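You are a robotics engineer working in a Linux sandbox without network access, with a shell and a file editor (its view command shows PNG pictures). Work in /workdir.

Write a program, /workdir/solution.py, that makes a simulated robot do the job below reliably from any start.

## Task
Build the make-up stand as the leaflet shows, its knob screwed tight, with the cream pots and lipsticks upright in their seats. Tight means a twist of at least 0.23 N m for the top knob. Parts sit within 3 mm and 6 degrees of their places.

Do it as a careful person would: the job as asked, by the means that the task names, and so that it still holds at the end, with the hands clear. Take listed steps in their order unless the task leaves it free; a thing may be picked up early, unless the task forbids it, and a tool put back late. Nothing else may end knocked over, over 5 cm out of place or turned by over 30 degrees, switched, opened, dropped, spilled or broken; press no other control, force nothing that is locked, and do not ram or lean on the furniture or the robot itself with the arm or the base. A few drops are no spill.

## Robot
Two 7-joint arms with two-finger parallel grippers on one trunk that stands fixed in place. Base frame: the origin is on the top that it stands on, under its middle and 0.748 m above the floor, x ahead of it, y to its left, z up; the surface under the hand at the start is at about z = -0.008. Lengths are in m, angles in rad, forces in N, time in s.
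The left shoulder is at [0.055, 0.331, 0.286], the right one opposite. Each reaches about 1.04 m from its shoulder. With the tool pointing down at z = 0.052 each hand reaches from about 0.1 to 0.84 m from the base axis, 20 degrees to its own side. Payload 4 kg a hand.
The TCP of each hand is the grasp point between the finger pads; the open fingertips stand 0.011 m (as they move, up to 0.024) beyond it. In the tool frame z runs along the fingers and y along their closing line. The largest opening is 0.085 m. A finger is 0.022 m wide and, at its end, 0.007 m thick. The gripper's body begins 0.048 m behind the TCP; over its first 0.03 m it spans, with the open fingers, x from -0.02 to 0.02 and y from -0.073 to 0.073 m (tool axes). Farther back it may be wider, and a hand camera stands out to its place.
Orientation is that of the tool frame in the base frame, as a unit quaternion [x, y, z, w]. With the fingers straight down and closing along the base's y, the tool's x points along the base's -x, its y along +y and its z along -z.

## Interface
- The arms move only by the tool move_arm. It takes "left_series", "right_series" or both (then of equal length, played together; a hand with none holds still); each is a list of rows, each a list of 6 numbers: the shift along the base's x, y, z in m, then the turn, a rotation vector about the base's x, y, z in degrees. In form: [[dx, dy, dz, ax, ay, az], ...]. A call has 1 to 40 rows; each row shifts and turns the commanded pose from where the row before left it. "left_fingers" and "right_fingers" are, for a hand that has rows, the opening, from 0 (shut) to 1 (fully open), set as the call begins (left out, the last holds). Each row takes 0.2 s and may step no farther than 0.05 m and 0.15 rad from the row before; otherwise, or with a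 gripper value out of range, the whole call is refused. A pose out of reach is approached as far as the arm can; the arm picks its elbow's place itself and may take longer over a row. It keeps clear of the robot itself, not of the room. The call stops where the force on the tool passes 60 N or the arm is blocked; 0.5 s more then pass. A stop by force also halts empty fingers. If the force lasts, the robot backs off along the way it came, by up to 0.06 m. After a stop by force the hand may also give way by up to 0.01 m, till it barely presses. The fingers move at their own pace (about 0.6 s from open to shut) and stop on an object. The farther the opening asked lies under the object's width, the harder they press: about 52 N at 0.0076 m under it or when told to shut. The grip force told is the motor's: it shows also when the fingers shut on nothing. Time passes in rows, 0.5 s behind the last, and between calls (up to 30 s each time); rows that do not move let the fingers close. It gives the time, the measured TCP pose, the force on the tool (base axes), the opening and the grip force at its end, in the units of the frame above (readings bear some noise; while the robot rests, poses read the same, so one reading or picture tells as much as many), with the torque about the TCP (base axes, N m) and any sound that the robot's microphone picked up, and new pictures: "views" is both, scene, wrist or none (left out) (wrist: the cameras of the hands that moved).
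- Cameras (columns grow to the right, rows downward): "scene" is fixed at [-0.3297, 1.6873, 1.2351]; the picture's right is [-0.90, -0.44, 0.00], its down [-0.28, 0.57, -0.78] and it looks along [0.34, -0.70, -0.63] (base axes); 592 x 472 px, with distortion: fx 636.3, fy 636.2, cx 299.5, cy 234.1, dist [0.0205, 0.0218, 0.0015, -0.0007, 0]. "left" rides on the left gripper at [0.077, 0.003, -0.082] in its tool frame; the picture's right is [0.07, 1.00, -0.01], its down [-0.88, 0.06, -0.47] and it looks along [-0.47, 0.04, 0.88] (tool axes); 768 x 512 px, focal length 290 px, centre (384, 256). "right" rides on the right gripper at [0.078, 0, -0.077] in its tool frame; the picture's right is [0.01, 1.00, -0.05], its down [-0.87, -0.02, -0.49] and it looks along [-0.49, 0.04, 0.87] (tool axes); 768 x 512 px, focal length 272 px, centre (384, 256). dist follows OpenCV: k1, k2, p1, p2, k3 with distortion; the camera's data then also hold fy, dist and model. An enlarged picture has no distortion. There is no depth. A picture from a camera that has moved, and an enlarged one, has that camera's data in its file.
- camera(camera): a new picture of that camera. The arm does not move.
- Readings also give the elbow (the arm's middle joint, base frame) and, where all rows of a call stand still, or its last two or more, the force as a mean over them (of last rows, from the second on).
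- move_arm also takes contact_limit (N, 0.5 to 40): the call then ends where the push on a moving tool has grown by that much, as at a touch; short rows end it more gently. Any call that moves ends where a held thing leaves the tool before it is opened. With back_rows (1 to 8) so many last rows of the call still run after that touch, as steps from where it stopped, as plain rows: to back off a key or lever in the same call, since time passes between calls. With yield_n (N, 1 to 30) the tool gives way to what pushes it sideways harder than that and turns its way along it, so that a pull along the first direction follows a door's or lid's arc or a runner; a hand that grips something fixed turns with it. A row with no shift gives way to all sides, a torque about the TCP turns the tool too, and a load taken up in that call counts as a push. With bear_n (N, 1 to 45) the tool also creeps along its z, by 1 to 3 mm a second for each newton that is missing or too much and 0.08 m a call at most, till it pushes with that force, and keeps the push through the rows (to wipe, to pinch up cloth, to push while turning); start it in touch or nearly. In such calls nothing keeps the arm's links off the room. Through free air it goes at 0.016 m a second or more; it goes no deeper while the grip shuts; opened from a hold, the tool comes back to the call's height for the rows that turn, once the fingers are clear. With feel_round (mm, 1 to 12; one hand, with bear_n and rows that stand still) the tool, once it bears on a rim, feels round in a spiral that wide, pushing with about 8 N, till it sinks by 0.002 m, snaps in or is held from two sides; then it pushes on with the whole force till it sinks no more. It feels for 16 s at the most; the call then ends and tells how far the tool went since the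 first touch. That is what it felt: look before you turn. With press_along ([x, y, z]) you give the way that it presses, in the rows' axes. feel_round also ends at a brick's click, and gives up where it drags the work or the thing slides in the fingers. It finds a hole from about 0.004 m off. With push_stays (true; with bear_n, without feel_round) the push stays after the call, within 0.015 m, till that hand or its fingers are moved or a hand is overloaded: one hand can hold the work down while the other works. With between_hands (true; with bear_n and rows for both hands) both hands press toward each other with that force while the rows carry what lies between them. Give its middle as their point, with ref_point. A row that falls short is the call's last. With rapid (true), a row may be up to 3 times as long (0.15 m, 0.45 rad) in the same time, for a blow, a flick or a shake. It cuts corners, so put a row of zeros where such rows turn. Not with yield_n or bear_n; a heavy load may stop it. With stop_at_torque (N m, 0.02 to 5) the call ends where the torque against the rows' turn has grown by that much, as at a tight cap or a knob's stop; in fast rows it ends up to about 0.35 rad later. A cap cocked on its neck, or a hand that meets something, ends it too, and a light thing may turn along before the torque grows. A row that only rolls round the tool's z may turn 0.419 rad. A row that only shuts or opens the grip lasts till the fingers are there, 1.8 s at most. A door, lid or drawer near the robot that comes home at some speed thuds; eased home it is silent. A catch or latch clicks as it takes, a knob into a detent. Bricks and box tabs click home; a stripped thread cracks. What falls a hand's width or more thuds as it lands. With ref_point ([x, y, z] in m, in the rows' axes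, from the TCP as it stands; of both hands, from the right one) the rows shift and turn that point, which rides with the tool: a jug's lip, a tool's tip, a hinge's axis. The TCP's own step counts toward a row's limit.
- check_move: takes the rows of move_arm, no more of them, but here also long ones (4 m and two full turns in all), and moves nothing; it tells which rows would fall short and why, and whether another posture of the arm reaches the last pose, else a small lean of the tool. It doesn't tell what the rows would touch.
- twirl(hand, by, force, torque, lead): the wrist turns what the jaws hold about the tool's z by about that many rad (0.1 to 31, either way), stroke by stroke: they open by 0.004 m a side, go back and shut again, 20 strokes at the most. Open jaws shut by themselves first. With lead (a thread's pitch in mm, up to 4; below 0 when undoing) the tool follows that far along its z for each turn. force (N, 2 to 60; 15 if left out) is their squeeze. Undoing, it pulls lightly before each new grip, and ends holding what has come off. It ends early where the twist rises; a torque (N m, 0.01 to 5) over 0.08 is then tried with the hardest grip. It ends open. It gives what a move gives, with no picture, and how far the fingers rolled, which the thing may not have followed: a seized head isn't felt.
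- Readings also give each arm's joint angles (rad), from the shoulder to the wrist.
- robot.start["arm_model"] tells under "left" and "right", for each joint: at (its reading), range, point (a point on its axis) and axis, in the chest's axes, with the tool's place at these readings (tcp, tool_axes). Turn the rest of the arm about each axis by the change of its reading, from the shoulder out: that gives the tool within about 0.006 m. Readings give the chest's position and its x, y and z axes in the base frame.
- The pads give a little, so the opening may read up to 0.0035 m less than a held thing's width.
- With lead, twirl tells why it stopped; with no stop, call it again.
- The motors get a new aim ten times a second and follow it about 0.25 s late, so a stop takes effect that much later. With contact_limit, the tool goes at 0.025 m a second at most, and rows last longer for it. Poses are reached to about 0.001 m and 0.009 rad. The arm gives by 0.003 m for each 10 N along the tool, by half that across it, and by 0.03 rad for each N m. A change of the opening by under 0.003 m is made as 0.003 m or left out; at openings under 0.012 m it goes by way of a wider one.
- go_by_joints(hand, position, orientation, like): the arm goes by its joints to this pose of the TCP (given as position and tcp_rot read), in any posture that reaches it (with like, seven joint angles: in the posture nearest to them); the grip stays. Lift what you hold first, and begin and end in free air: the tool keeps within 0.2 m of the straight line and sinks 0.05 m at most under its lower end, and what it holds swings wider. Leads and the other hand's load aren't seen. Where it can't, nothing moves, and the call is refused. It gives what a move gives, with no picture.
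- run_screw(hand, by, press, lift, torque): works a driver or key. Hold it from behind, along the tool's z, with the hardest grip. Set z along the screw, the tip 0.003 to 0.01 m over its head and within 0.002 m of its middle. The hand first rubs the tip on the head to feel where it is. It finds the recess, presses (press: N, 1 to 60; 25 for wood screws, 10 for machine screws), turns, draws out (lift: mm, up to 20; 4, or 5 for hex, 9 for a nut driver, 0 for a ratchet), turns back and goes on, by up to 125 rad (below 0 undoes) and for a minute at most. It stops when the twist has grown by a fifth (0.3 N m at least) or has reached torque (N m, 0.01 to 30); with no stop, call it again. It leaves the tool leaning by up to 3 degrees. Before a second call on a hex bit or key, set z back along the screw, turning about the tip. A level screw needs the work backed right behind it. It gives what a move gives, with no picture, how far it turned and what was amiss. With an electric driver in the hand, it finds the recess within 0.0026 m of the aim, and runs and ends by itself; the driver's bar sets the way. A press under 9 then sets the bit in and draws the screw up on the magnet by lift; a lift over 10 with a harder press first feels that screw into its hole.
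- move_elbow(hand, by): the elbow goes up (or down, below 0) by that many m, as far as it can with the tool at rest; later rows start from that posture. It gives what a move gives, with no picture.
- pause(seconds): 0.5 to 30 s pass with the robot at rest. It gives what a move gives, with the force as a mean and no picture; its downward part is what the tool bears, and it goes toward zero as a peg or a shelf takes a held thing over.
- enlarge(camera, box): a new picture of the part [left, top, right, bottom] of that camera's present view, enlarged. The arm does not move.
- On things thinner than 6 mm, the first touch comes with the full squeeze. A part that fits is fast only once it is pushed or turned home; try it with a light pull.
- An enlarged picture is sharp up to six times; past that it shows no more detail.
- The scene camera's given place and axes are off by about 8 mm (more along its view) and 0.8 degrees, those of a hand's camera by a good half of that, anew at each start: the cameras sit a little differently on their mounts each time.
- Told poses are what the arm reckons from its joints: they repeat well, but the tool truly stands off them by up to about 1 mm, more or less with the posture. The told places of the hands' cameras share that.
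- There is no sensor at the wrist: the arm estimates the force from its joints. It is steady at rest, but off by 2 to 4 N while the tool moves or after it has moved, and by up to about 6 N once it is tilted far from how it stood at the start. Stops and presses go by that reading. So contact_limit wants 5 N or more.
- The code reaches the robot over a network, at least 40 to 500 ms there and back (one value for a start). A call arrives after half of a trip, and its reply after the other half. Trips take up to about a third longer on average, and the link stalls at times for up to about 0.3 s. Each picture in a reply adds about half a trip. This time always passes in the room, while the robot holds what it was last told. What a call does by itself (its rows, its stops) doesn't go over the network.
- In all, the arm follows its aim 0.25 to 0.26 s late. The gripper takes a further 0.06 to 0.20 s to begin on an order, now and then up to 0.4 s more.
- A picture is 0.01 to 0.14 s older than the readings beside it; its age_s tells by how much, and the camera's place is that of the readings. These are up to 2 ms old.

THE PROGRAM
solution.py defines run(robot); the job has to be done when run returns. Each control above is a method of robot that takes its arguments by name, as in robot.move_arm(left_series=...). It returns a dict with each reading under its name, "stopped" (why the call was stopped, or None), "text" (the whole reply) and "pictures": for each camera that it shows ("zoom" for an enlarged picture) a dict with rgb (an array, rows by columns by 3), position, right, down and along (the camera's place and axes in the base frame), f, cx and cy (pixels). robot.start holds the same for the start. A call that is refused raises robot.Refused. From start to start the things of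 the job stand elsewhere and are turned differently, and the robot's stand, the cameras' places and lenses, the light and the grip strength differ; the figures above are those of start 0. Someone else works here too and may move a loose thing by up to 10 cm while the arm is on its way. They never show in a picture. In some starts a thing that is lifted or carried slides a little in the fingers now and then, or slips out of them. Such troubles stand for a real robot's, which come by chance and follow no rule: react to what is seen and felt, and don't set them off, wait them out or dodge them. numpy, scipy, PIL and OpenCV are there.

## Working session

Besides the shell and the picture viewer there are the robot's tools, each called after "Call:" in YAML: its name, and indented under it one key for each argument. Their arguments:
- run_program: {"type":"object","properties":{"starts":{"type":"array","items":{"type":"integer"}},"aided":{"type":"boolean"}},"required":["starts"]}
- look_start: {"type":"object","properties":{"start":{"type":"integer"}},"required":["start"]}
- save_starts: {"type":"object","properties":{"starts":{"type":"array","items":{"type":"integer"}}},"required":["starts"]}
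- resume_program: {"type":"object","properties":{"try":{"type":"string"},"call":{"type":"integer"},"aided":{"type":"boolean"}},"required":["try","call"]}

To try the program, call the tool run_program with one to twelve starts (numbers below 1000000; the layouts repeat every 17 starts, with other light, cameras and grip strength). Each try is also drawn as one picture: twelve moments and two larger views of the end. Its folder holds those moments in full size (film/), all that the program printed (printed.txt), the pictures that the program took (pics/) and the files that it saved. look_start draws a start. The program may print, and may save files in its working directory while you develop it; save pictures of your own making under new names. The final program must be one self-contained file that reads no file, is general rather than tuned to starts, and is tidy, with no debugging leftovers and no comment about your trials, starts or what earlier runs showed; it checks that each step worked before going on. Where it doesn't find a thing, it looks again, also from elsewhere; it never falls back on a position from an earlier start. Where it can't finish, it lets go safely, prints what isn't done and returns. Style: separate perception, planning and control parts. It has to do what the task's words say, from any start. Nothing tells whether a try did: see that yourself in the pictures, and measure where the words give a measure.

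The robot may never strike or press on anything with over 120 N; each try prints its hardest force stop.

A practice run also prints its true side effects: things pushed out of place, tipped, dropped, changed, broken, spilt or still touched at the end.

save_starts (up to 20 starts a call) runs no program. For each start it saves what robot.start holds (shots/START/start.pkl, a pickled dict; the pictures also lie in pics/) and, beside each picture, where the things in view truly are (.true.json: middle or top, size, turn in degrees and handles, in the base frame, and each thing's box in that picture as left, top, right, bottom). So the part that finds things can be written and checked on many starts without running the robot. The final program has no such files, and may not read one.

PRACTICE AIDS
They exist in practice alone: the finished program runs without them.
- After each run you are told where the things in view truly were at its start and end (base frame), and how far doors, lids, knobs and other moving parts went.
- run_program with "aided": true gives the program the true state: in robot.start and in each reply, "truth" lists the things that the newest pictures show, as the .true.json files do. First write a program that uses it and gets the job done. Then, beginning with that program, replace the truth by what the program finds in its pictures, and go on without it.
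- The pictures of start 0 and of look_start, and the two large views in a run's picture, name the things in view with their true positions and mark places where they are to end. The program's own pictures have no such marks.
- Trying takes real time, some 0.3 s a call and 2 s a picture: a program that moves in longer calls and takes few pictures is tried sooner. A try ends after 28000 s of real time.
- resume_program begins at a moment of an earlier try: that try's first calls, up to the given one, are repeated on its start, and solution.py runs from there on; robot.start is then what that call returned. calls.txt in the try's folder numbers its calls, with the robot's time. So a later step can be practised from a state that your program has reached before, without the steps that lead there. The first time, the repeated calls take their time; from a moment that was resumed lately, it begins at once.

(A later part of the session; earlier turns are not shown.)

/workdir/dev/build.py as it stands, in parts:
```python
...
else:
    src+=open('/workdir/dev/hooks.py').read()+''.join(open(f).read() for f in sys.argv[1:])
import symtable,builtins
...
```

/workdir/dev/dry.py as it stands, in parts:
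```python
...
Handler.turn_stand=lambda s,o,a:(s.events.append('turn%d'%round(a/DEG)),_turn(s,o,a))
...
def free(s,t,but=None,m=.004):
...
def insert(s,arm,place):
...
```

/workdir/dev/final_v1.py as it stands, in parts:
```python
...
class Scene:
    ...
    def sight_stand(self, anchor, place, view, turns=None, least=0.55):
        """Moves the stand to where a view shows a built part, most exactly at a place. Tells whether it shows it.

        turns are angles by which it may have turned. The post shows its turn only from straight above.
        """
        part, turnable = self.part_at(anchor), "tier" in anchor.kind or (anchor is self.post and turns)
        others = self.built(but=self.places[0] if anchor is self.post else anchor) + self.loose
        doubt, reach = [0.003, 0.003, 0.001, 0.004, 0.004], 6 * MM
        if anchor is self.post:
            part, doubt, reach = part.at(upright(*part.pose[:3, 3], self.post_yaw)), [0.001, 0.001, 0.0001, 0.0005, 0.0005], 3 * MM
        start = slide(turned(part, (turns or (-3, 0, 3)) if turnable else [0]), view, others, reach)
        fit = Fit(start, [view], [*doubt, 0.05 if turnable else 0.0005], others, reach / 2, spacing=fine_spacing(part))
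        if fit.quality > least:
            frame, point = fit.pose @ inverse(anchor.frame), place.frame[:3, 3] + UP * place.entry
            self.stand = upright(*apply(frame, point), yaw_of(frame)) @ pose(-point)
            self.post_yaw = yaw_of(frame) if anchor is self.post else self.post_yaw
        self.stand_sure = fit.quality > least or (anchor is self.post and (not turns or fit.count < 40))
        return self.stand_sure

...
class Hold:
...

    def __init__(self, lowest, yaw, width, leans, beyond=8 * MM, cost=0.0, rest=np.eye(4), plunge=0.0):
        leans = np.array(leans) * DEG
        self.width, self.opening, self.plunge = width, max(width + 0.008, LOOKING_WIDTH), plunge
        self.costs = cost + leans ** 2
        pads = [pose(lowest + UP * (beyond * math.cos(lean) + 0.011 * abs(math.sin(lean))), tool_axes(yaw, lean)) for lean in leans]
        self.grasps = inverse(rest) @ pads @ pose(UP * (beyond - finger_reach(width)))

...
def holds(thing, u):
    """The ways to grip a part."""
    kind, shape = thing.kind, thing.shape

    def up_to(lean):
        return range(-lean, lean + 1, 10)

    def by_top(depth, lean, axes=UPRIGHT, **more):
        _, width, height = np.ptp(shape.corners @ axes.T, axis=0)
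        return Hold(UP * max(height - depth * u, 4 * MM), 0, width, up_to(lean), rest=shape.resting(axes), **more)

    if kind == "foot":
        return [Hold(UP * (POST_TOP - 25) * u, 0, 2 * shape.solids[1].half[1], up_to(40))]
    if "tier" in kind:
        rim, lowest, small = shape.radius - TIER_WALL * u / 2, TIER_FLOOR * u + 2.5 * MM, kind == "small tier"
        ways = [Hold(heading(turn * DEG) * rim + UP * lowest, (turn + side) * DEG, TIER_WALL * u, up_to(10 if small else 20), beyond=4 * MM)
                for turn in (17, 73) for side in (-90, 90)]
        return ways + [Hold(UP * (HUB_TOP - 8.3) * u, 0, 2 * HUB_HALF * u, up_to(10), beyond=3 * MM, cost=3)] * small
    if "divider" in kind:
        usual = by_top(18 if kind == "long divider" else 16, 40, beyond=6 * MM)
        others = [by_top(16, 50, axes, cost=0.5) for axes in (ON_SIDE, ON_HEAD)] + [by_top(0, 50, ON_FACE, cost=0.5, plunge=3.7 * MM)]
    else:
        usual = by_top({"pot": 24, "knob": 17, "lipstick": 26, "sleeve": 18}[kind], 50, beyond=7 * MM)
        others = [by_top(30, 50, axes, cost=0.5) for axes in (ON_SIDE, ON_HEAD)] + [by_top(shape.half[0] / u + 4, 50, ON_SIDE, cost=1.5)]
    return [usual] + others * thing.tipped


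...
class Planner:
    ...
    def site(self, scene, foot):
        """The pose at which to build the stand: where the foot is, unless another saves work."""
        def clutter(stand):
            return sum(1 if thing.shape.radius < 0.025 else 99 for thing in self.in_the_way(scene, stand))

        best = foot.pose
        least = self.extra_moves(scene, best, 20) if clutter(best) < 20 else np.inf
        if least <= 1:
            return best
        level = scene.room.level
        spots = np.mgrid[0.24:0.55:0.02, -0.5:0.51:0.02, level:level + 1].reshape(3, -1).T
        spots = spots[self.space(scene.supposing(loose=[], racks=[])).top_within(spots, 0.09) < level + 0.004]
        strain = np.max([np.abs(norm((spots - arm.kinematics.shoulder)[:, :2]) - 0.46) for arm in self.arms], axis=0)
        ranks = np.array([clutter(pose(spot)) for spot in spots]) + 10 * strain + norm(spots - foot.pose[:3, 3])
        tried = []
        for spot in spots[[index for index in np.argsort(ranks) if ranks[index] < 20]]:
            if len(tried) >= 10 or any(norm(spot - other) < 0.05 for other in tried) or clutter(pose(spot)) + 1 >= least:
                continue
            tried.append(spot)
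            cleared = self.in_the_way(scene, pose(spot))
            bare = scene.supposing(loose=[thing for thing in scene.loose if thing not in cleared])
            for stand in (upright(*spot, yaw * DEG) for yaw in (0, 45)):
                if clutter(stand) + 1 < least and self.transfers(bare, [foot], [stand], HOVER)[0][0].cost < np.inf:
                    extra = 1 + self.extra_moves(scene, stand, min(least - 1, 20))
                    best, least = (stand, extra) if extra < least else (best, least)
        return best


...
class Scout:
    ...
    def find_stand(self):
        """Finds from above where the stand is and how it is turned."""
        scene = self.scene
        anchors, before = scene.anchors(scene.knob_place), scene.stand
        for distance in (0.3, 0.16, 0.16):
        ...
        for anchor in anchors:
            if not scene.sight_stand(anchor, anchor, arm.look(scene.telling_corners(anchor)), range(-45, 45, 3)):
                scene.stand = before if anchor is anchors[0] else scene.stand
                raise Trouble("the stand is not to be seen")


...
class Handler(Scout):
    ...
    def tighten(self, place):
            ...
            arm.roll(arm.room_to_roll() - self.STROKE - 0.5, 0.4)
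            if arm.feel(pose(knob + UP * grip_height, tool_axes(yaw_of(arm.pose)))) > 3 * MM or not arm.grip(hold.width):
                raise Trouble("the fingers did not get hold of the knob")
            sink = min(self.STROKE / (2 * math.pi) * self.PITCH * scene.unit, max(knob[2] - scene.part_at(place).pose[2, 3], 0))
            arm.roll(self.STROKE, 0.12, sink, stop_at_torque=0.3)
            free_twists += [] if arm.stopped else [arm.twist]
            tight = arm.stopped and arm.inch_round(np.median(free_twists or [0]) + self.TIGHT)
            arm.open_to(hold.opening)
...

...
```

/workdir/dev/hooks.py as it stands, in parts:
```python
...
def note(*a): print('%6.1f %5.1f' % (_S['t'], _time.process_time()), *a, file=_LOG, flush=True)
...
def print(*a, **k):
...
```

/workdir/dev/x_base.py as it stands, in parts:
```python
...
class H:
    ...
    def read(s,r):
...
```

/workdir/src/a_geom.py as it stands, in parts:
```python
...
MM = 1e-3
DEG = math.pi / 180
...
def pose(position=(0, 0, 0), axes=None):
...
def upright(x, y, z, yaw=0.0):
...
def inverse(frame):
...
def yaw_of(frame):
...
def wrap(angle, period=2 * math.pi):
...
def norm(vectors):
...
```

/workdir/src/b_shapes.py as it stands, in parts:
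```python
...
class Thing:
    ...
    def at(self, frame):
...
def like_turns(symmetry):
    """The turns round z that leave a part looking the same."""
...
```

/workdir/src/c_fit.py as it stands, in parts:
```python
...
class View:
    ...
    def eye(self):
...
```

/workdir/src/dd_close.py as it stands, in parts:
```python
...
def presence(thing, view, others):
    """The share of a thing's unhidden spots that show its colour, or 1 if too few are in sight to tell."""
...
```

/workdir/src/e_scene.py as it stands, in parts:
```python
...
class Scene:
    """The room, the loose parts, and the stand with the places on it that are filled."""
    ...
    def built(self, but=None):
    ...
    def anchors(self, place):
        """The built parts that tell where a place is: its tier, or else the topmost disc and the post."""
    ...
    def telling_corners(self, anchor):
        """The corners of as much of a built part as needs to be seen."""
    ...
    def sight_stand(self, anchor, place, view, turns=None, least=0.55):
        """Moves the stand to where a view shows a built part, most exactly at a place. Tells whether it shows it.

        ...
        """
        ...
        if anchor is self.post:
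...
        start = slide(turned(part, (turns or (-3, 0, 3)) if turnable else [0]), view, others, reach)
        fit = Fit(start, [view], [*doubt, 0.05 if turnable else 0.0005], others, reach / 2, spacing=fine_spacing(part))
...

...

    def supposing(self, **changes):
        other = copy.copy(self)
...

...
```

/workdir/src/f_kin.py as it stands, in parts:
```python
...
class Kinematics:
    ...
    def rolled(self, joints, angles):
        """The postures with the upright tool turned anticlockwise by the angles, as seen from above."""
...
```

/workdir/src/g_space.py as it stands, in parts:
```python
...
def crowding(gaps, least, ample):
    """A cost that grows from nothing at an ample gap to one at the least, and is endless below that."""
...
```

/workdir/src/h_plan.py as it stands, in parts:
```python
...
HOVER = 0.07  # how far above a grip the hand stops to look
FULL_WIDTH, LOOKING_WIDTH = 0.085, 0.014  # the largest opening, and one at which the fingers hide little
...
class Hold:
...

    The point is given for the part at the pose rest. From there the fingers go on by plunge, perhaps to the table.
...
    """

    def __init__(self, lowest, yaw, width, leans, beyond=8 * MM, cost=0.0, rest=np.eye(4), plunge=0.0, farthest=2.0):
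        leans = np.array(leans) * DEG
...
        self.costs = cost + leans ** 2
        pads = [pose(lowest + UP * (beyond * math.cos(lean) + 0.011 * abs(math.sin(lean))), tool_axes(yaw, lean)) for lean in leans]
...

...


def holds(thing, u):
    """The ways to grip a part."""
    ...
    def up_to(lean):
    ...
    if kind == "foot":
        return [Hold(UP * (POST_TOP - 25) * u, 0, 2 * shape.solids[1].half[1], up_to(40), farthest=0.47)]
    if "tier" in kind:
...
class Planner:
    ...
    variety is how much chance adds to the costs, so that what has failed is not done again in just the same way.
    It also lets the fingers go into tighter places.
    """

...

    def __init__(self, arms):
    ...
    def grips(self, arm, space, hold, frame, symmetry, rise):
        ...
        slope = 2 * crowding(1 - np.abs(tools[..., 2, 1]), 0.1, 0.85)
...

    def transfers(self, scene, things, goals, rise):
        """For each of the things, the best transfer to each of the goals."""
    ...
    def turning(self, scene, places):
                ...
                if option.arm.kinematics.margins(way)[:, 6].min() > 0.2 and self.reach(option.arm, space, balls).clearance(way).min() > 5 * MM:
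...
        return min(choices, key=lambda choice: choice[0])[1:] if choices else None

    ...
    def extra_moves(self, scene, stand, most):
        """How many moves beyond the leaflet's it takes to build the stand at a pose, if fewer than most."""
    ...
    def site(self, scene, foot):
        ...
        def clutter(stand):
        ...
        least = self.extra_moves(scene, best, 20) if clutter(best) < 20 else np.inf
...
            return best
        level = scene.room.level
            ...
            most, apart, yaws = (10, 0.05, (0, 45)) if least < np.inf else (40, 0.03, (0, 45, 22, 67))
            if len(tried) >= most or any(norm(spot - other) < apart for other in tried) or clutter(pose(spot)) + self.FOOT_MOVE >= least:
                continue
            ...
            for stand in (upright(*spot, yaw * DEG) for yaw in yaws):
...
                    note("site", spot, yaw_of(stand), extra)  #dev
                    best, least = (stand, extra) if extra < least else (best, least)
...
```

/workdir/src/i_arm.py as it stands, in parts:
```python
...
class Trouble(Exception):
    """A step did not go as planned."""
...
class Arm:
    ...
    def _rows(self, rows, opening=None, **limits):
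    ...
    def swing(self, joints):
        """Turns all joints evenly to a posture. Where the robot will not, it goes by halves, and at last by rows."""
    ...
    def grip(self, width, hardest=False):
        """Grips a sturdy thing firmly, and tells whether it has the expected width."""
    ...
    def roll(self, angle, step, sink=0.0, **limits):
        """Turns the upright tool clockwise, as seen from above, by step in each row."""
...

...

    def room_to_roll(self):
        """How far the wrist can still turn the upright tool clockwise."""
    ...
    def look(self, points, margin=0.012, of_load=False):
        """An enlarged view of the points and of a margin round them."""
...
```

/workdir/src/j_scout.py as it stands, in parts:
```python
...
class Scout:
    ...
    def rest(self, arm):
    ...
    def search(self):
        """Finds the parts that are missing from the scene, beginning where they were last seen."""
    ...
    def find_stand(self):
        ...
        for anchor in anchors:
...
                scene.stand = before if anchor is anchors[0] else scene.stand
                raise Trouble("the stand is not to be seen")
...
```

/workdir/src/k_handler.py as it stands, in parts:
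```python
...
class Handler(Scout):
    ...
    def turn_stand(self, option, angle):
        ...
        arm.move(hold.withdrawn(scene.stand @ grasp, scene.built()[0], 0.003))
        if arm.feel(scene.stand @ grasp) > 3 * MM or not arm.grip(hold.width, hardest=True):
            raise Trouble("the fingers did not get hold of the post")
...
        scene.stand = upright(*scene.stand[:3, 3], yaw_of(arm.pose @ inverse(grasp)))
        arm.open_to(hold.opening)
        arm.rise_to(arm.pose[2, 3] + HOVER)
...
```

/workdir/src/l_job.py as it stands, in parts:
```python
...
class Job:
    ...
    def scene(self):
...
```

```bash
cd /workdir && cat > /tmp/e.py <<'E'
import sys; sys.path.insert(0,'/workdir/dev'); from ed import sub
sub('k_handler',("""not arm.grip(hold.width):
            raise Trouble("the fingers did not get hold of the post")
        arm.roll(-angle, 0.08)
        scene.post_yaw = yaw_of(arm.pose @ inverse(grasp))
        scene.stand = upright(*scene.stand[:3, 3], scene.post_yaw)
""","""not arm.grip(hold.width, hardest=True):
            raise Trouble("the fingers did not get hold of the post")
        arm.ease_round(angle, 2 * MM)
        scene.stand = upright(*scene.stand[:3, 3], yaw_of(arm.pose @ inverse(grasp)))
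"""))
sub('i_arm',("""    def room_to_roll(self):""",'''    def ease_round(self, angle, lift):
        """Turns the upright tool anticlockwise, a little lifted, so smoothly that nothing slides on what it holds."""
        phase = np.linspace(0, math.pi, 41)
        way = np.outer(np.minimum(6 * np.sin(phase), 1), [0, 0, lift, 0, 0, 0]) - np.outer(np.cos(phase), [0, 0, 0, 0, 0, angle / 2])
        self._rows(np.diff(way, axis=0))

    def room_to_roll(self):'''))
sub('e_scene',("""            part, doubt, reach = part.at(upright(*part.pose[:3, 3], self.post_yaw)), [0.001, 0.001, 0.0001, 0.0005, 0.0005], 3 * MM
""","""            part = part.at(part.pose @ upright(0, 0, 0, wrap(4 * (self.post_yaw - yaw_of(part.pose))) / 4))
            doubt, reach = [0.001, 0.001, 0.0001, 0.0005, 0.0005], 3 * MM
"""),
("""    def supposing(self, **changes):""",'''    def sight_quarter_turn(self, view):
        """Turns the stand on by quarters if a view clearly shows what sits on the large tier to be there instead."""
        stands = self.stand @ like_turns(4)
        shown = [sum(presence(thing, view, []) for thing in self.supposing(stand=stand).built()[2:]) for stand in stands]
        note("QUARTER", np.round(shown, 2))  #dev
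        self.stand = stands[np.argmax(shown)] if max(shown) > shown[0] + 0.6 else self.stand

    def supposing(self, **changes):'''))
sub('j_scout',("""            if not scene.sight_stand(anchor, anchor, arm.look(scene.telling_corners(anchor)), range(-45, 45, 3)):
                scene.stand = before if anchor is anchors[0] else scene.stand
                raise Trouble("the stand is not to be seen")
""","""            view = arm.look(scene.telling_corners(anchor))
            if not scene.sight_stand(anchor, anchor, view, range(-45, 45, 3)):
                scene.stand = before if anchor is anchors[0] else scene.stand
                raise Trouble("the stand is not to be seen")
            if anchor.kind == "large tier":
                scene.sight_quarter_turn(view)
"""))
sub('h_plan',
("""    The point is given for the part at the pose rest. From there the fingers go on by plunge, perhaps to the table.
""","""    The point is given for the part at the pose rest. From there the fingers go on by plunge, perhaps to the table.
    farthest is how far from its shoulder an arm can still lift the part.
"""),
("""rest=np.eye(4), plunge=0.0):
        leans = np.array(leans) * DEG
        self.width, self.opening, self.plunge = width, max(width + 0.008, LOOKING_WIDTH), plunge
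""","""rest=np.eye(4), plunge=0.0, farthest=2.0):
        leans = np.array(leans) * DEG
        self.width, self.opening, self.plunge, self.farthest = width, max(width + 0.008, LOOKING_WIDTH), plunge, farthest
"""),
("2 * shape.solids[1].half[1], up_to(40))]","2 * shape.solids[1].half[1], up_to(40), farthest=0.47)]"),
("""        return joints.reshape(*tools.shape[:2], 7), costs.reshape(tools.shape[:2]) + slope
""","""        leverage = crowding(hold.farthest - norm((frame[:3, 3] - arm.kinematics.shoulder)[:2]), 0, 0.15)
        return joints.reshape(*tools.shape[:2], 7), costs.reshape(tools.shape[:2]) + slope + leverage
"""),
("""                    choices.append((option.cost + abs(angle) + sum(transfer.cost - 10 for transfer, _ in pairs), option, angle))
""","""                    strain = abs(angle) + 4 * norm((option.tool[:3, 3] - option.arm.kinematics.shoulder)[:2])
                    choices.append((option.cost + strain + sum(transfer.cost - 10 for transfer, _ in pairs), option, angle))
"""),
("""        if least <= 1:
            return best""","""        if least <= self.FOOT_MOVE:
            return best"""),
("clutter(pose(spot)) + 1 >= least:","clutter(pose(spot)) + self.FOOT_MOVE >= least:"),
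("""                if clutter(stand) + 1 < least and self.transfers(bare, [foot], [stand], HOVER)[0][0].cost < np.inf:
                    extra = 1 + self.extra_moves(scene, stand, min(least - 1, 20))
""","""                if clutter(stand) + self.FOOT_MOVE < least and self.transfers(bare, [foot], [stand], HOVER)[0][0].cost < np.inf:
                    extra = self.FOOT_MOVE + self.extra_moves(scene, stand, min(least - self.FOOT_MOVE, 20))
"""),
('''    It also lets the fingers go into tighter places.
    """
''','''    It also lets the fingers go into tighter places.
    """

    FOOT_MOVE = 2.8  # as how many moves it counts to carry the heavy foot
'''))
E
python /tmp/e.py; grep -n "def like_turns" -A4 src/*.py; cd dev; python - <<'E'
s=open('dry.py').read()
s=s.replace("Arm.roll=lambda s,a,st:s.swing(s.kinematics.rolled(s.joints,[-a])[0])","Arm.ease_round=lambda s,a,st:s.swing(s.kinematics.rolled(s.joints,[a])[0]); Scene.sight_quarter_turn=lambda *a:None")
open('dry.py','w').write(s)
E
(python dry.py plain 0 > /tmp/dry_plain.txt 2>&1 &); cd ..; echo "MOST=40" > /tmp/cfg.py; python dev/build.py /tmp/cfg.py dev/x_job.py; sleep 120; cat /tmp/dry_plain.txt
```

```text
src/b_shapes.py:224:def like_turns(symmetry):
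src/b_shapes.py-225-    """The turns round z that leave a part looking the same."""
src/b_shapes.py-226-    count = symmetry or 24
src/b_shapes.py-227-    return np.array([upright(0, 0, 0, 2 * math.pi * i / count) for i in range(count)])
src/b_shapes.py-228-
3020 lines
024:200 L13 ok cpu 16 site [ 0.36 -0.03] 15 | 
024:202 L15 ok cpu 18 site [ 0.31 -0.06] 80 | down:pot
024:203 L16 ok cpu 21 site [0.33 0.46] 83 | down:lipst turn-90*2
024:204 L0 ok cpu 21 site [0.26 0.45] 2 | down:pot turn-90 turn90
024:205 L1 ok cpu 18 site [ 0.32 -0.04] 82 | down:sleev down:pot
024:206 L2 ok cpu 17 site [0.23 0.12] 70 | turn90
024:207 L3 ok cpu 16 site [0.28 0.08] 0 | down:foot
024:208 L4 ok cpu 15 site [ 0.31 -0.01] 14 | 
024:209 L5 ok cpu 18 site [0.37 0.16] 16 | down:pot
024:211 L7 ok cpu 28 site [0.43 0.1 ] 16 | down:sleev down:lipst turn-90 turn90
026:212 L8 ok cpu 21 site [0.41 0.39] 36 | down:lipst turn-90
026:213 L9 ok cpu 16 site [0.33 0.12] 28 | 
```

```bash
cd /workdir && python - <<'E'
import glob,re,numpy as np
R=[];far=[]
for f in sorted(glob.glob('runs/0[2-4]*/log.txt')):
    L=open(f,errors='ignore').read().split('\n'); b=0
    for i,l in enumerate(L):
        k=re.search(r'\. ([lr]) \[(.*?)\] e \[(.*?)\] F \[(.*?)\]',l)
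        if k:
            p=np.array(k[2].split(),float); r=np.hypot(p[0]-55,p[1]-(331 if k[1]=='l' else -331)); far.append(r)
            if 'blocked' in l and not b: b=1; print(f[5:-8],l[:7],k[1],p,'r%.0f'%r,k[4])
        m=re.search(r'INSERT (\w+) large tier',l)
        if m:
            o=[]
            for x in L[i-1:i+8]:
                k=re.search(r'\. ([lr]) \[(.*?)\] e \[(.*?)\] F \[(.*?)\]',x)
                if k and k[1]==m[1][0]:
                    p=np.array(k[2].split(),float); o.append((np.hypot(p[0]-55,p[1]-(331 if k[1]=='l' else -331)),float(k[4].split(',')[2])))
            if o: o=np.array(o); R.append((o[:,0].max(),np.median(o[:,1])))
R=np.array(R); print(np.percentile(R,[0,10,50,90,100],axis=0).round(1).T, np.percentile(far,[50,99,99.9,100]))
E
sleep 480; grep "FAIL\|!\|foot\|down:long\|down:short" /tmp/dry_plain.txt; wc -l /tmp/dry_plain.txt
```

```text
040_start53  745.2  l [160.6 327.7 334. ] r106 -0.7, -1.1, 0.0
043_start90  201.8  r [370.5 153.9 142.1] r579 2.2, -0.9, -12.4
[[ 3.350e+02  3.847e+02  5.434e+02  6.856e+02  7.993e+02]
 [-5.700e+00 -3.200e+00 -1.800e+00 -6.000e-01  1.400e+00]] [401.88985431 751.07985759 875.31450354 985.07859585]
024:207 L3 ok cpu 16 site [0.28 0.08] 0 | down:foot
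026:227 L6 ok cpu 17 site [ 0.31 -0.16] 35 | down:long
027:3 L3 ok cpu 17 site [0.28 0.08] 0 | down:foot
030:20 L3 ok cpu 19 site [0.26 0.06] 45 | down:foot
033:37 L3 ok cpu 20 site [0.26 0.06] 45 | down:foot
034:46 L12 ok cpu 24 site [0.26 0.  ] 45 | down:foot
040:54 L3 ok cpu 20 site [0.26 0.06] 45 | down:foot
73 /tmp/dry_plain.txt
```

```bash
cd /workdir/dev && sleep 150; grep "FAIL\|!" /tmp/dry_plain.txt; pgrep -f dry.py | wc -l; (python dry.py movedrop 2 > /tmp/dry_drop2.txt 2>&1 &)
```

```text
0
```

Call:
run_program:
  starts: [90,75,92,71,63,69,84]
  aided: true

```text
start 90: the program ran to its end; ended at 1295 s after 829 calls; force stops 0; side effects: none; picture: runs/044_start90/film.png
truly, at the start (base frame, m): stand foot middle [0.373, 0.157, 0.076], turned -152.0 degrees; large tier middle [0.477, 0.443, 0.007], turned -76.0 degrees; small tier middle [0.456, -0.109, 0.007], turned 178.0 degrees; square sleeve middle [0.162, -0.147, 0.03], turned 87.0 degrees; long divider middle [0.289, 0.497, 0.018], turned -12.0 degrees; long divider middle [0.313, -0.121, 0.018], turned 1.0 degrees; long divider middle [0.273, 0.426, 0.018], turned -15.0 degrees; long divider middle [0.312, -0.193, 0.018], turned 1.0 degrees; short divider middle [0.313, -0.085, 0.014], turned -1.0 degrees; short divider middle [0.312, -0.157, 0.014], turned 179.0 degrees; short divider middle [0.276, 0.462, 0.014], turned 165.0 degrees; short divider middle [0.259, 0.392, 0.014], turned -15.0 degrees; cream pot middle [0.225, -0.004, 0.011], turned -87.0 degrees; lipstick middle [0.21, -0.05, 0.028], turned 83.0 degrees; cream pot middle [0.194, 0.199, 0.011], turned -106.0 degrees; lipstick middle [0.115, -0.104, 0.028], turned 99.0 degrees
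truly, at the end (base frame, m): large tier middle [0.374, 0.153, 0.025], turned -157.0 degrees; small tier middle [0.373, 0.153, 0.131], turned -157.0 degrees; square sleeve middle [0.373, 0.153, 0.078], turned -157.0 degrees; long divider middle [0.395, 0.101, 0.035], turned -67.0 degrees; long divider middle [0.352, 0.204, 0.035], turned -67.0 degrees; long divider middle [0.322, 0.13, 0.035], turned -157.0 degrees; long divider middle [0.425, 0.174, 0.035], turned 23.0 degrees; short divider middle [0.334, 0.137, 0.137], turned 23.0 degrees; short divider middle [0.39, 0.114, 0.137], turned 113.0 degrees; short divider middle [0.413, 0.17, 0.137], turned -157.0 degrees; short divider middle [0.357, 0.192, 0.137], turned -67.0 degrees; cream pot middle [0.396, 0.207, 0.033], turned -50.0 degrees; lipstick middle [0.356, 0.108, 0.156], turned 105.0 degrees; cream pot middle [0.351, 0.098, 0.033], turned -130.0 degrees; lipstick middle [0.417, 0.135, 0.156], turned -168.0 degrees; cream pot middle [0.428, 0.13, 0.033], turned 104.0 degrees
t 1280 cpu 96 rss 364

start 75: the program ran to its end; ended at 1511 s after 922 calls; force stops 0; side effects: none; picture: runs/044_start75/film.png
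truly, at the start (base frame, m): stand foot middle [0.433, 0.1, 0.079], turned -73.0 degrees; large tier middle [0.52, 0.312, 0.01], turned -108.0 degrees; small tier middle [0.46, -0.275, 0.01], turned -100.0 degrees; square sleeve middle [0.527, 0.031, 0.033], turned -161.0 degrees; long divider middle [0.254, 0.254, 0.021], turned 9.0 degrees; long divider middle [0.269, 0.22, 0.021], turned 10.0 degrees; long divider middle [0.265, 0.182, 0.021], turned 9.0 degrees; long divider middle [0.27, 0.147, 0.021], turned 9.0 degrees; short divider middle [0.308, -0.179, 0.017], turned -16.0 degrees; short divider middle [0.298, -0.214, 0.017], turned -16.0 degrees; short divider middle [0.281, -0.247, 0.017], turned -14.0 degrees; short divider middle [0.278, -0.284, 0.017], turned -16.0 degrees; cream pot middle [0.444, -0.05, 0.014], turned 159.0 degrees; lipstick middle [0.26, -0.078, 0.031], turned 60.0 degrees; cream pot middle [0.49, -0.157, 0.014], turned -57.0 degrees; lipstick middle [0.209, -0.047, 0.031], turned -112.0 degrees
truly, at the end (base frame, m): large tier middle [0.434, 0.095, 0.028], turned 12.0 degrees; small tier middle [0.435, 0.096, 0.134], turned -77.0 degrees; square sleeve middle [0.435, 0.096, 0.081], turned -168.0 degrees; long divider middle [0.379, 0.083, 0.038], turned -168.0 degrees; long divider middle [0.489, 0.107, 0.038], turned 12.0 degrees; long divider middle [0.446, 0.041, 0.038], turned -78.0 degrees; long divider middle [0.423, 0.15, 0.038], turned 102.0 degrees; short divider middle [0.477, 0.105, 0.14], turned 13.0 degrees; short divider middle [0.392, 0.086, 0.14], turned 13.0 degrees; short divider middle [0.444, 0.054, 0.14], turned 103.0 degrees; short divider middle [0.425, 0.138, 0.14], turned 103.0 degrees; cream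 pot middle [0.484, 0.064, 0.036], turned 79.0 degrees; lipstick middle [0.41, 0.056, 0.159], turned 101.0 degrees; cream pot middle [0.385, 0.127, 0.036], turned -159.0 degrees; lipstick middle [0.395, 0.122, 0.159], turned -165.0 degrees; cream pot middle [0.402, 0.046, 0.036], turned -70.0 degrees
t 1496 cpu 161 rss 414

start 92: the program ran to its end; ended at 1244 s after 835 calls; force stops 0; side effects: none; picture: runs/044_start92/film.png
truly, at the start (base frame, m): stand foot middle [0.433, 0.1, 0.079], turned -73.0 degrees; large tier middle [0.52, 0.312, 0.01], turned -108.0 degrees; small tier middle [0.46, -0.275, 0.01], turned -100.0 degrees; square sleeve middle [0.527, 0.031, 0.033], turned -161.0 degrees; long divider middle [0.254, 0.254, 0.021], turned 9.0 degrees; long divider middle [0.269, 0.22, 0.021], turned 10.0 degrees; long divider middle [0.265, 0.182, 0.021], turned 9.0 degrees; long divider middle [0.27, 0.147, 0.021], turned 9.0 degrees; short divider middle [0.308, -0.179, 0.017], turned -16.0 degrees; short divider middle [0.298, -0.214, 0.017], turned -16.0 degrees; short divider middle [0.281, -0.247, 0.017], turned -14.0 degrees; short divider middle [0.278, -0.284, 0.017], turned -16.0 degrees; cream pot middle [0.444, -0.05, 0.014], turned 159.0 degrees; lipstick middle [0.26, -0.078, 0.031], turned 60.0 degrees; cream pot middle [0.49, -0.157, 0.014], turned -57.0 degrees; lipstick middle [0.209, -0.047, 0.031], turned -112.0 degrees
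truly, at the end (base frame, m): large tier middle [0.433, 0.1, 0.028], turned 22.0 degrees; small tier middle [0.433, 0.1, 0.134], turned -66.0 degrees; square sleeve middle [0.433, 0.1, 0.081], turned -155.0 degrees; long divider middle [0.381, 0.078, 0.038], turned -158.0 degrees; long divider middle [0.485, 0.121, 0.038], turned 22.0 degrees; long divider middle [0.412, 0.152, 0.038], turned 112.0 degrees; long divider middle [0.454, 0.048, 0.038], turned -68.0 degrees; short divider middle [0.394, 0.083, 0.14], turned 24.0 degrees; short divider middle [0.415, 0.14, 0.14], turned 114.0 degrees; short divider middle [0.45, 0.062, 0.14], turned -66.0 degrees; short divider middle [0.473, 0.118, 0.14], turned -156.0 degrees; cream pot middle [0.379, 0.124, 0.036], turned 94.0 degrees; lipstick middle [0.416, 0.055, 0.159], turned 71.0 degrees; cream pot middle [0.457, 0.154, 0.036], turned 99.0 degrees; lipstick middle [0.45, 0.144, 0.159], turned -52.0 degrees; cream pot middle [0.486, 0.076, 0.036], turned 2.0 degrees
t 1226 cpu 112 rss 368

start 71: the program ran to its end; ended at 1277 s after 759 calls; force stops 0; side effects: none; picture: runs/044_start71/film.png
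truly, at the start (base frame, m): stand foot middle [0.264, 0.111, 0.081], turned -16.0 degrees; large tier middle [0.489, 0.365, 0.008], turned -94.0 degrees; small tier middle [0.453, -0.255, 0.008], turned 160.0 degrees; square sleeve middle [0.25, -0.072, 0.032], turned -90.0 degrees; long divider middle [0.264, 0.36, 0.019], turned 15.0 degrees; long divider middle [0.274, 0.322, 0.019], turned 15.0 degrees; long divider middle [0.284, 0.285, 0.019], turned 15.0 degrees; long divider middle [0.293, 0.247, 0.019], turned 15.0 degrees; short divider middle [0.25, -0.156, 0.015], turned 18.0 degrees; short divider middle [0.253, -0.196, 0.015], turned 18.0 degrees; short divider middle [0.274, -0.23, 0.015], turned 18.0 degrees; short divider middle [0.286, -0.267, 0.015], turned 18.0 degrees; cream pot middle [0.468, 0.176, 0.012], turned -96.0 degrees; lipstick middle [0.35, -0.036, 0.03], turned -159.0 degrees; cream pot middle [0.154, 0.305, 0.012], turned -91.0 degrees; lipstick middle [0.409, 0.011, 0.03], turned -59.0 degrees
truly, at the end (base frame, m): large tier middle [0.259, 0.063, 0.027], turned -140.0 degrees; small tier middle [0.259, 0.063, 0.14], turned -140.0 degrees; square sleeve middle [0.259, 0.062, 0.083], turned -139.0 degrees; long divider middle [0.304, 0.102, 0.038], turned 40.0 degrees; long divider middle [0.297, 0.017, 0.038], turned -50.0 degrees; long divider middle [0.221, 0.108, 0.038], turned -50.0 degrees; long divider middle [0.213, 0.024, 0.038], turned -140.0 degrees; short divider middle [0.23, 0.097, 0.146], turned 130.0 degrees; short divider middle [0.225, 0.033, 0.146], turned 40.0 degrees; short divider middle [0.288, 0.028, 0.146], turned -50.0 degrees; short divider middle [0.294, 0.092, 0.146], turned 40.0 degrees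; cream pot middle [0.196, 0.068, 0.036], turned -151.0 degrees; lipstick middle [0.31, 0.059, 0.167], turned -158.0 degrees; cream pot middle [0.263, 0.125, 0.036], turned -10.0 degrees; lipstick middle [0.264, 0.113, 0.167], turned -72.0 degrees; cream pot middle [0.321, 0.058, 0.036], turned -147.0 degrees
t 1258 cpu 114 rss 370

start 63: the program ran to its end; ended at 1321 s after 793 calls; force stops 0; side effects: none; picture: runs/044_start63/film.png
truly, at the start (base frame, m): stand foot middle [0.24, -0.009, 0.087], turned 99.0 degrees; large tier middle [0.525, 0.292, 0.016], turned -88.0 degrees; small tier middle [0.454, -0.286, 0.016], turned -120.0 degrees; square sleeve middle [0.371, -0.076, 0.039], turned 123.0 degrees; long divider middle [0.282, 0.324, 0.027], turned 18.0 degrees; long divider middle [0.294, 0.288, 0.027], turned 18.0 degrees; long divider middle [0.306, 0.252, 0.027], turned 18.0 degrees; long divider middle [0.325, 0.22, 0.027], turned 18.0 degrees; short divider middle [0.264, -0.199, 0.023], turned 26.0 degrees; short divider middle [0.28, -0.233, 0.023], turned 26.0 degrees; short divider middle [0.297, -0.267, 0.023], turned 26.0 degrees; short divider middle [0.323, -0.295, 0.023], turned 26.0 degrees; cream pot middle [0.497, 0.021, 0.02], turned 124.0 degrees; lipstick middle [0.129, -0.185, 0.038], turned 34.0 degrees; cream pot middle [0.214, 0.417, 0.02], turned -114.0 degrees; cream pot middle [0.478, -0.123, 0.02], turned 115.0 degrees
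truly, at the end (base frame, m): large tier middle [0.264, 0.002, 0.034], turned -139.0 degrees; small tier middle [0.263, 0.002, 0.144], turned -139.0 degrees; square sleeve middle [0.262, 0.002, 0.089], turned 41.0 degrees; long divider middle [0.219, -0.036, 0.045], turned -139.0 degrees; long divider middle [0.226, 0.046, 0.045], turned -49.0 degrees; long divider middle [0.302, -0.041, 0.045], turned -49.0 degrees; long divider middle [0.308, 0.04, 0.045], turned 41.0 degrees; short divider middle [0.297, 0.031, 0.151], turned 41.0 degrees; short divider middle [0.23, -0.027, 0.151], turned 40.0 degrees; short divider middle [0.293, -0.032, 0.151], turned 131.0 degrees; short divider middle [0.235, 0.035, 0.151], turned -49.0 degrees; cream pot middle [0.325, -0.003, 0.043], turned 80.0 degrees; lipstick middle [0.268, 0.051, 0.171], turned 94.0 degrees; cream pot middle [0.259, -0.059, 0.043], turned 159.0 degrees; lipstick middle [0.26, -0.047, 0.171], turned -137.0 degrees; cream pot middle [0.268, 0.063, 0.043], turned 104.0 degrees
t 1307 cpu 152 rss 386

start 69: the program ran to its end; ended at 1269 s after 827 calls; force stops 0; side effects: none; picture: runs/044_start69/film.png
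truly, at the start (base frame, m): stand foot middle [0.324, -0.04, 0.089], turned 172.0 degrees; large tier middle [0.457, 0.283, 0.015], turned -98.0 degrees; small tier middle [0.384, -0.31, 0.015], turned -88.0 degrees; square sleeve middle [0.214, 0.009, 0.039], turned 72.0 degrees; long divider middle [0.28, 0.222, 0.027], turned -4.0 degrees; long divider middle [0.286, 0.299, 0.027], turned -4.0 degrees; long divider middle [0.244, -0.286, 0.027], turned -178.0 degrees; long divider middle [0.241, -0.324, 0.027], turned 1.0 degrees; short divider middle [0.243, -0.248, 0.023], turned 1.0 degrees; short divider middle [0.283, 0.26, 0.023], turned 175.0 degrees; short divider middle [0.288, 0.337, 0.023], turned -5.0 degrees; short divider middle [0.245, -0.363, 0.023], turned 1.0 degrees; cream pot middle [0.329, 0.139, 0.02], turned -175.0 degrees; lipstick middle [0.455, -0.141, 0.038], turned 8.0 degrees; cream pot middle [0.111, 0.136, 0.02], turned -75.0 degrees; lipstick middle [0.163, -0.12, 0.038], turned 126.0 degrees
truly, at the end (base frame, m): large tier middle [0.323, -0.041, 0.035], turned -11.0 degrees; small tier middle [0.323, -0.04, 0.147], turned -103.0 degrees; square sleeve middle [0.323, -0.041, 0.091], turned 77.0 degrees; long divider middle [0.312, -0.099, 0.045], turned 79.0 degrees; long divider middle [0.381, -0.051, 0.045], turned -11.0 degrees; long divider middle [0.264, -0.03, 0.045], turned -11.0 degrees; long divider middle [0.333, 0.018, 0.045], turned 79.0 degrees; short divider middle [0.279, -0.03, 0.153], turned -13.0 degrees; short divider middle [0.312, -0.085, 0.153], turned 77.0 degrees; short divider middle [0.367, -0.05, 0.153], turned 166.0 degrees; short divider middle [0.333, 0.005, 0.153], turned 77.0 degrees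; cream pot middle [0.373, -0.006, 0.043], turned -173.0 degrees; lipstick middle [0.365, -0.014, 0.174], turned 9.0 degrees; cream pot middle [0.288, 0.012, 0.043], turned -125.0 degrees; lipstick middle [0.28, -0.067, 0.174], turned 130.0 degrees; cream pot middle [0.271, -0.075, 0.043], turned -98.0 degrees
t 1253 cpu 104 rss 381

start 84: the program ran to its end; ended at 1540 s after 794 calls; force stops 0; side effects: none; picture: runs/044_start84/film.png
truly, at the start (base frame, m): stand foot middle [0.333, 0.455, 0.075], turned 88.0 degrees; large tier middle [0.508, 0.11, 0.008], turned -89.0 degrees; small tier middle [0.56, 0.718, 0.008], turned -81.0 degrees; square sleeve middle [0.462, 0.368, 0.03], turned -148.0 degrees; long divider middle [0.304, 0.238, 0.016], turned -8.0 degrees; long divider middle [0.362, 0.755, 0.019], turned -35.0 degrees; long divider middle [0.342, 0.726, 0.019], turned -35.0 degrees; long divider middle [0.325, 0.695, 0.019], turned -34.0 degrees; short divider middle [0.31, 0.272, 0.01], turned -8.0 degrees; short divider middle [0.382, 0.784, 0.015], turned -35.0 degrees; short divider middle [0.3, 0.203, 0.01], turned -8.0 degrees; short divider middle [0.296, 0.169, 0.012], turned -9.0 degrees; cream pot middle [0.479, 0.533, 0.012], turned 26.0 degrees; lipstick middle [0.447, 0.476, 0.028], turned 54.0 degrees; cream pot middle [0.185, 0.557, 0.012], turned -136.0 degrees; lipstick middle [0.088, 0.186, 0.028], turned 11.0 degrees
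truly, at the end (base frame, m): large tier middle [0.34, 0.457, 0.025], turned 172.0 degrees; small tier middle [0.34, 0.457, 0.128], turned -98.0 degrees; square sleeve middle [0.34, 0.457, 0.077], turned -98.0 degrees; long divider middle [0.394, 0.449, 0.035], turned -8.0 degrees; long divider middle [0.333, 0.403, 0.035], turned -98.0 degrees; long divider middle [0.287, 0.465, 0.035], turned -8.0 degrees; long divider middle [0.348, 0.511, 0.035], turned 82.0 degrees; short divider middle [0.299, 0.463, 0.134], turned -8.0 degrees; short divider middle [0.346, 0.498, 0.134], turned -98.0 degrees; short divider middle [0.381, 0.451, 0.134], turned -8.0 degrees; short divider middle [0.334, 0.416, 0.134], turned -98.0 degrees; cream pot middle [0.386, 0.492, 0.033], turned -13.0 degrees; lipstick middle [0.377, 0.484, 0.153], turned 64.0 degrees; cream pot middle [0.374, 0.412, 0.033], turned 164.0 degrees; lipstick middle [0.368, 0.42, 0.153], turned -2.0 degrees; cream pot middle [0.294, 0.424, 0.033], turned 179.0 degrees
t 1521 cpu 100 rss 377
```

```bash
cd /workdir && cat > dev/ev.sh <<'E'
for d in runs/$1_start*; do echo -n "== ${d##*start}: "; grep -a "TROUBLE\|HAND OVER\|SHOVE\|SET DOWN\|END\|TURN\|QUARTER\|TIGHT " $d/log.txt | awk '{$2="";print}' | awk '!s[$1 $2]++' | cut -c1-70 | sed 's/TROUBLE the /!/; s/TROUBLE /!/; s/slipped out of the fingers/slip/; s/\.0 [0-9.]*$//; s/^\([0-9]*\)\.[0-9] /\1/; /SET DOWN\|HAND OVER\|SHOVE/s/ \[.*//' | tr '\n' ';'; echo; done
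E
bash dev/ev.sh 044; for s in 90 75 92 84; do grep -a -A26 "TURN" runs/044_start$s/log.txt | grep -a -B1 "QUARTER\| g [1-9][0-9]" | grep -a "FIT\| g [1-9][0-9]" | cut -c14-120; done; wc -l /tmp/dry_drop2.txt; grep FAIL /tmp/dry_drop2.txt | cut -c1-330
```

```text
== 63: 234 SET DOWN right foot;445 !long divider needs another grip than it seemed to;604 !pot is no longer where it was;670 !pot is no longer where it was;1170 TIGHT [0.07 0.53 0.65];1307 END True;
== 69: 194 SET DOWN right sleeve;222 SET DOWN right pot;406 TURN right 90;437 QUARTER [3. 2. 2. 2.];782 !short divider needs another grip than it seemed to;1115 TIGHT [ 0.16 -0.09 0.15 -0.04 0.14 0.07 0.58 0.6 ];1252 END True;
== 71: 241 SET DOWN left foot;495 !pot is no longer where it was;1114 TIGHT [0.05 0.51 0.65];1257 END True;
== 75: 192 SET DOWN left sleeve;218 SET DOWN left lipstick;391 TURN left -90;421 QUARTER [3. 2. 2. 2.];577 TURN right -90;607 QUARTER [7. 6. 6. 6.];807 !short divider slip;943 !knob slip;1094 SET DOWN right knob;1352 TIGHT [0.39 0.25 0.36 0.35 0.41];1496 END True;
== 84: 275 SET DOWN left lipstick;503 TURN left -90;538 QUARTER [3. 2. 2. 2.];1324 TIGHT [ 0.05 0.02 -0.11 0. 0.12 0.42 0.58 0.58];1521 END True;
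== 90: 203 SET DOWN left pot;366 !long divider slip;375 QUARTER [2. 1. 0. 1.];422 TURN right -90;450 QUARTER [3. 2. 2. 2.];1116 TIGHT [-0.03 0.2 0.28 0.15 0.56 0.66];1279 END True;
== 92: 217 SET DOWN left sleeve;241 SET DOWN left lipstick;413 TURN left -90;444 QUARTER [3. 2. 2. 2.];604 TURN right -90;633 QUARTER [7. 6. 6. 6.];1096 TIGHT [0.37 0.45 0.57];1226 END True;
   . r [371.9 157.7 142. ] e [ 0.1  0.3 -0.2] F [0.8, -5.0, -0.7] w 14.0 g 89.2 Mz -0.05 
   . r [371.9 158.  141.9] e [ 0.1  0.6 -0.3] F [-0.4, -1.5, -1.4] w 14.0 g 89.2 Mz -0.13 
FIT 054 stand large tier q 0.89 w 0.85 n 1837 [-1.  -0.7 -0.  -0.  -0.2 -0.7]
   . l [432.1  99.3 146.4] e [-0.4 -0.3 -0.6] F [4.4, 1.8, 0.1] w 14.1 g 60.8 Mz -0.16 
   . l [432.6  99.6 146.7] e [ 0.1  0.  -0.3] F [-0.4, 1.9, -0.7] w 14.1 g 60.9 Mz 0.05 
FIT 052 stand large tier q 0.90 w 0.88 n 1826 [ 0.8  0.9 -0.2  0.1 -0.  -0.2]
   . r [433.5 100.4 146.7] e [-0.  -0.4  0. ] F [0.4, -0.5, 1.3] w 14.1 g 60.2 Mz 0.19 
   . r [433.2 101.2 147. ] e [-0.3  0.4  0.3] F [-0.4, -1.7, 0.8] w 14.1 g 60.2 Mz 0.29 
FIT 080 stand large tier q 0.76 w 0.72 n 1545 [-1.   0.3  0.4  0.  -0.1 -0.3]
   . l [433.2  98.5 145.6] e [-0.3 -0.1  0.1] F [-1.4, -1.4, -0.8] w 14.0 g 37.9 Mz 0.45 
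   . l [433.4  98.7 145.2] e [-0.1  0.1 -0.3] F [-0.8, -0.3, -1.7] w 14.4 g 38.2 Mz 0.34 
FIT 054 stand large tier q 0.91 w 0.88 n 1821 [ 0.9 -0.1  0.2 -0.1  0.1 -1.7]
   . r [434.2 100.4 145.9] e [-0.5  0.4 -0.3] F [0.9, -1.7, -0.9] w 14.0 g 37.4 Mz 0.01 
   . r [434.  100.6 145.1] e [-0.7  0.6 -1.1] F [-4.0, -4.2, -2.6] w 16.0 g 38.4 Mz 0.31 
FIT 082 stand large tier q 0.76 w 0.70 n 1531 [-1.6  0.6  0.3  0.1 -0.3  6.3]
   . l [333.8 455.3 141.3] e [0.1 0.4 0.3] F [0.8, -0.7, 2.4] w 13.7 g 32.1 Mz -0.15 
   . l [334.1 455.2 141.4] e [0.4 0.3 0.4] F [0.4, 0.6, 0.3] w 13.7 g 32.1 Mz -0.20 
FIT 049 stand large tier q 0.91 w 0.86 n 1786 [ 0.3  0.8 -0.2 -0.1 -0.2 -0.4]
78 /tmp/dry_drop2.txt
024:204 L0 FAIL cpu 23 site [0.26 0.45] 2 | moved large tier down:pot !long divider @0.33,0.66. relay:long !there is no way to place of long divider. down:long*60 !there is no room to put long divider down. down:long*60 !there is no room to put long divider down. down:long*60 !there is no room to put long divider down. down:long
041:51 L0 FAIL cpu 27 site [0.26 0.45] 1 | moved sleeve down:pot !long divider @0.33,0.67. relay:long !there is no way to place of long divider. down:long*60 !there is no room to put long divider down. down:long*60 !there is no room to put long divider down. down:long*60 !there is no room to put long divider down. down:long*60 !
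041:60 L9 FAIL cpu 50 site [0.33 0.12] 27 | moved lipstick !long divider @0.21,0.28. relay:long !there is no way to place of long divider. down:long*38 !short divider @0.39,0.27. relay:short !lipstick @0.17,0.05. !no hand has room to move lipstick.*20 Not done: 1 x lipstick
043:64 L13 FAIL cpu 80 site [ 0.36 -0.03] 8 | moved lipstick !long divider @0.28,0.30. relay:long !there is no way to place of long divider. down:long*34 turn-90 !sleeve @0.50,-0.03. !no hand has room to move sleeve.*20 Not done: 1 x sleeve, 1 x small tier, 4 x short divider, 1 x knob, 4 x lipstick, tightening knob
043:68 L0 FAIL cpu 36 site [0.26 0.45] 9 | moved lipstick down:pot !long divider @0.24,0.60. relay:long !there is no way to place of long divider. down:long*100 !there is no room to put long divider down. down:long*100 !there is no room to put long divider down. down:long*100 !there is no room to put long divider down. down:long
043:85 L0 FAIL cpu 34 site [0.26 0.45] 10 | moved pot down:pot !long divider @0.37,0.61. relay:long !there is no way to place of long divider. down:long*80 !there is no room to put long divider down. down:long*80 !there is no room to put long divider down. down:long*80 !there is no room to put long divider down. down:long*80 !th
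```

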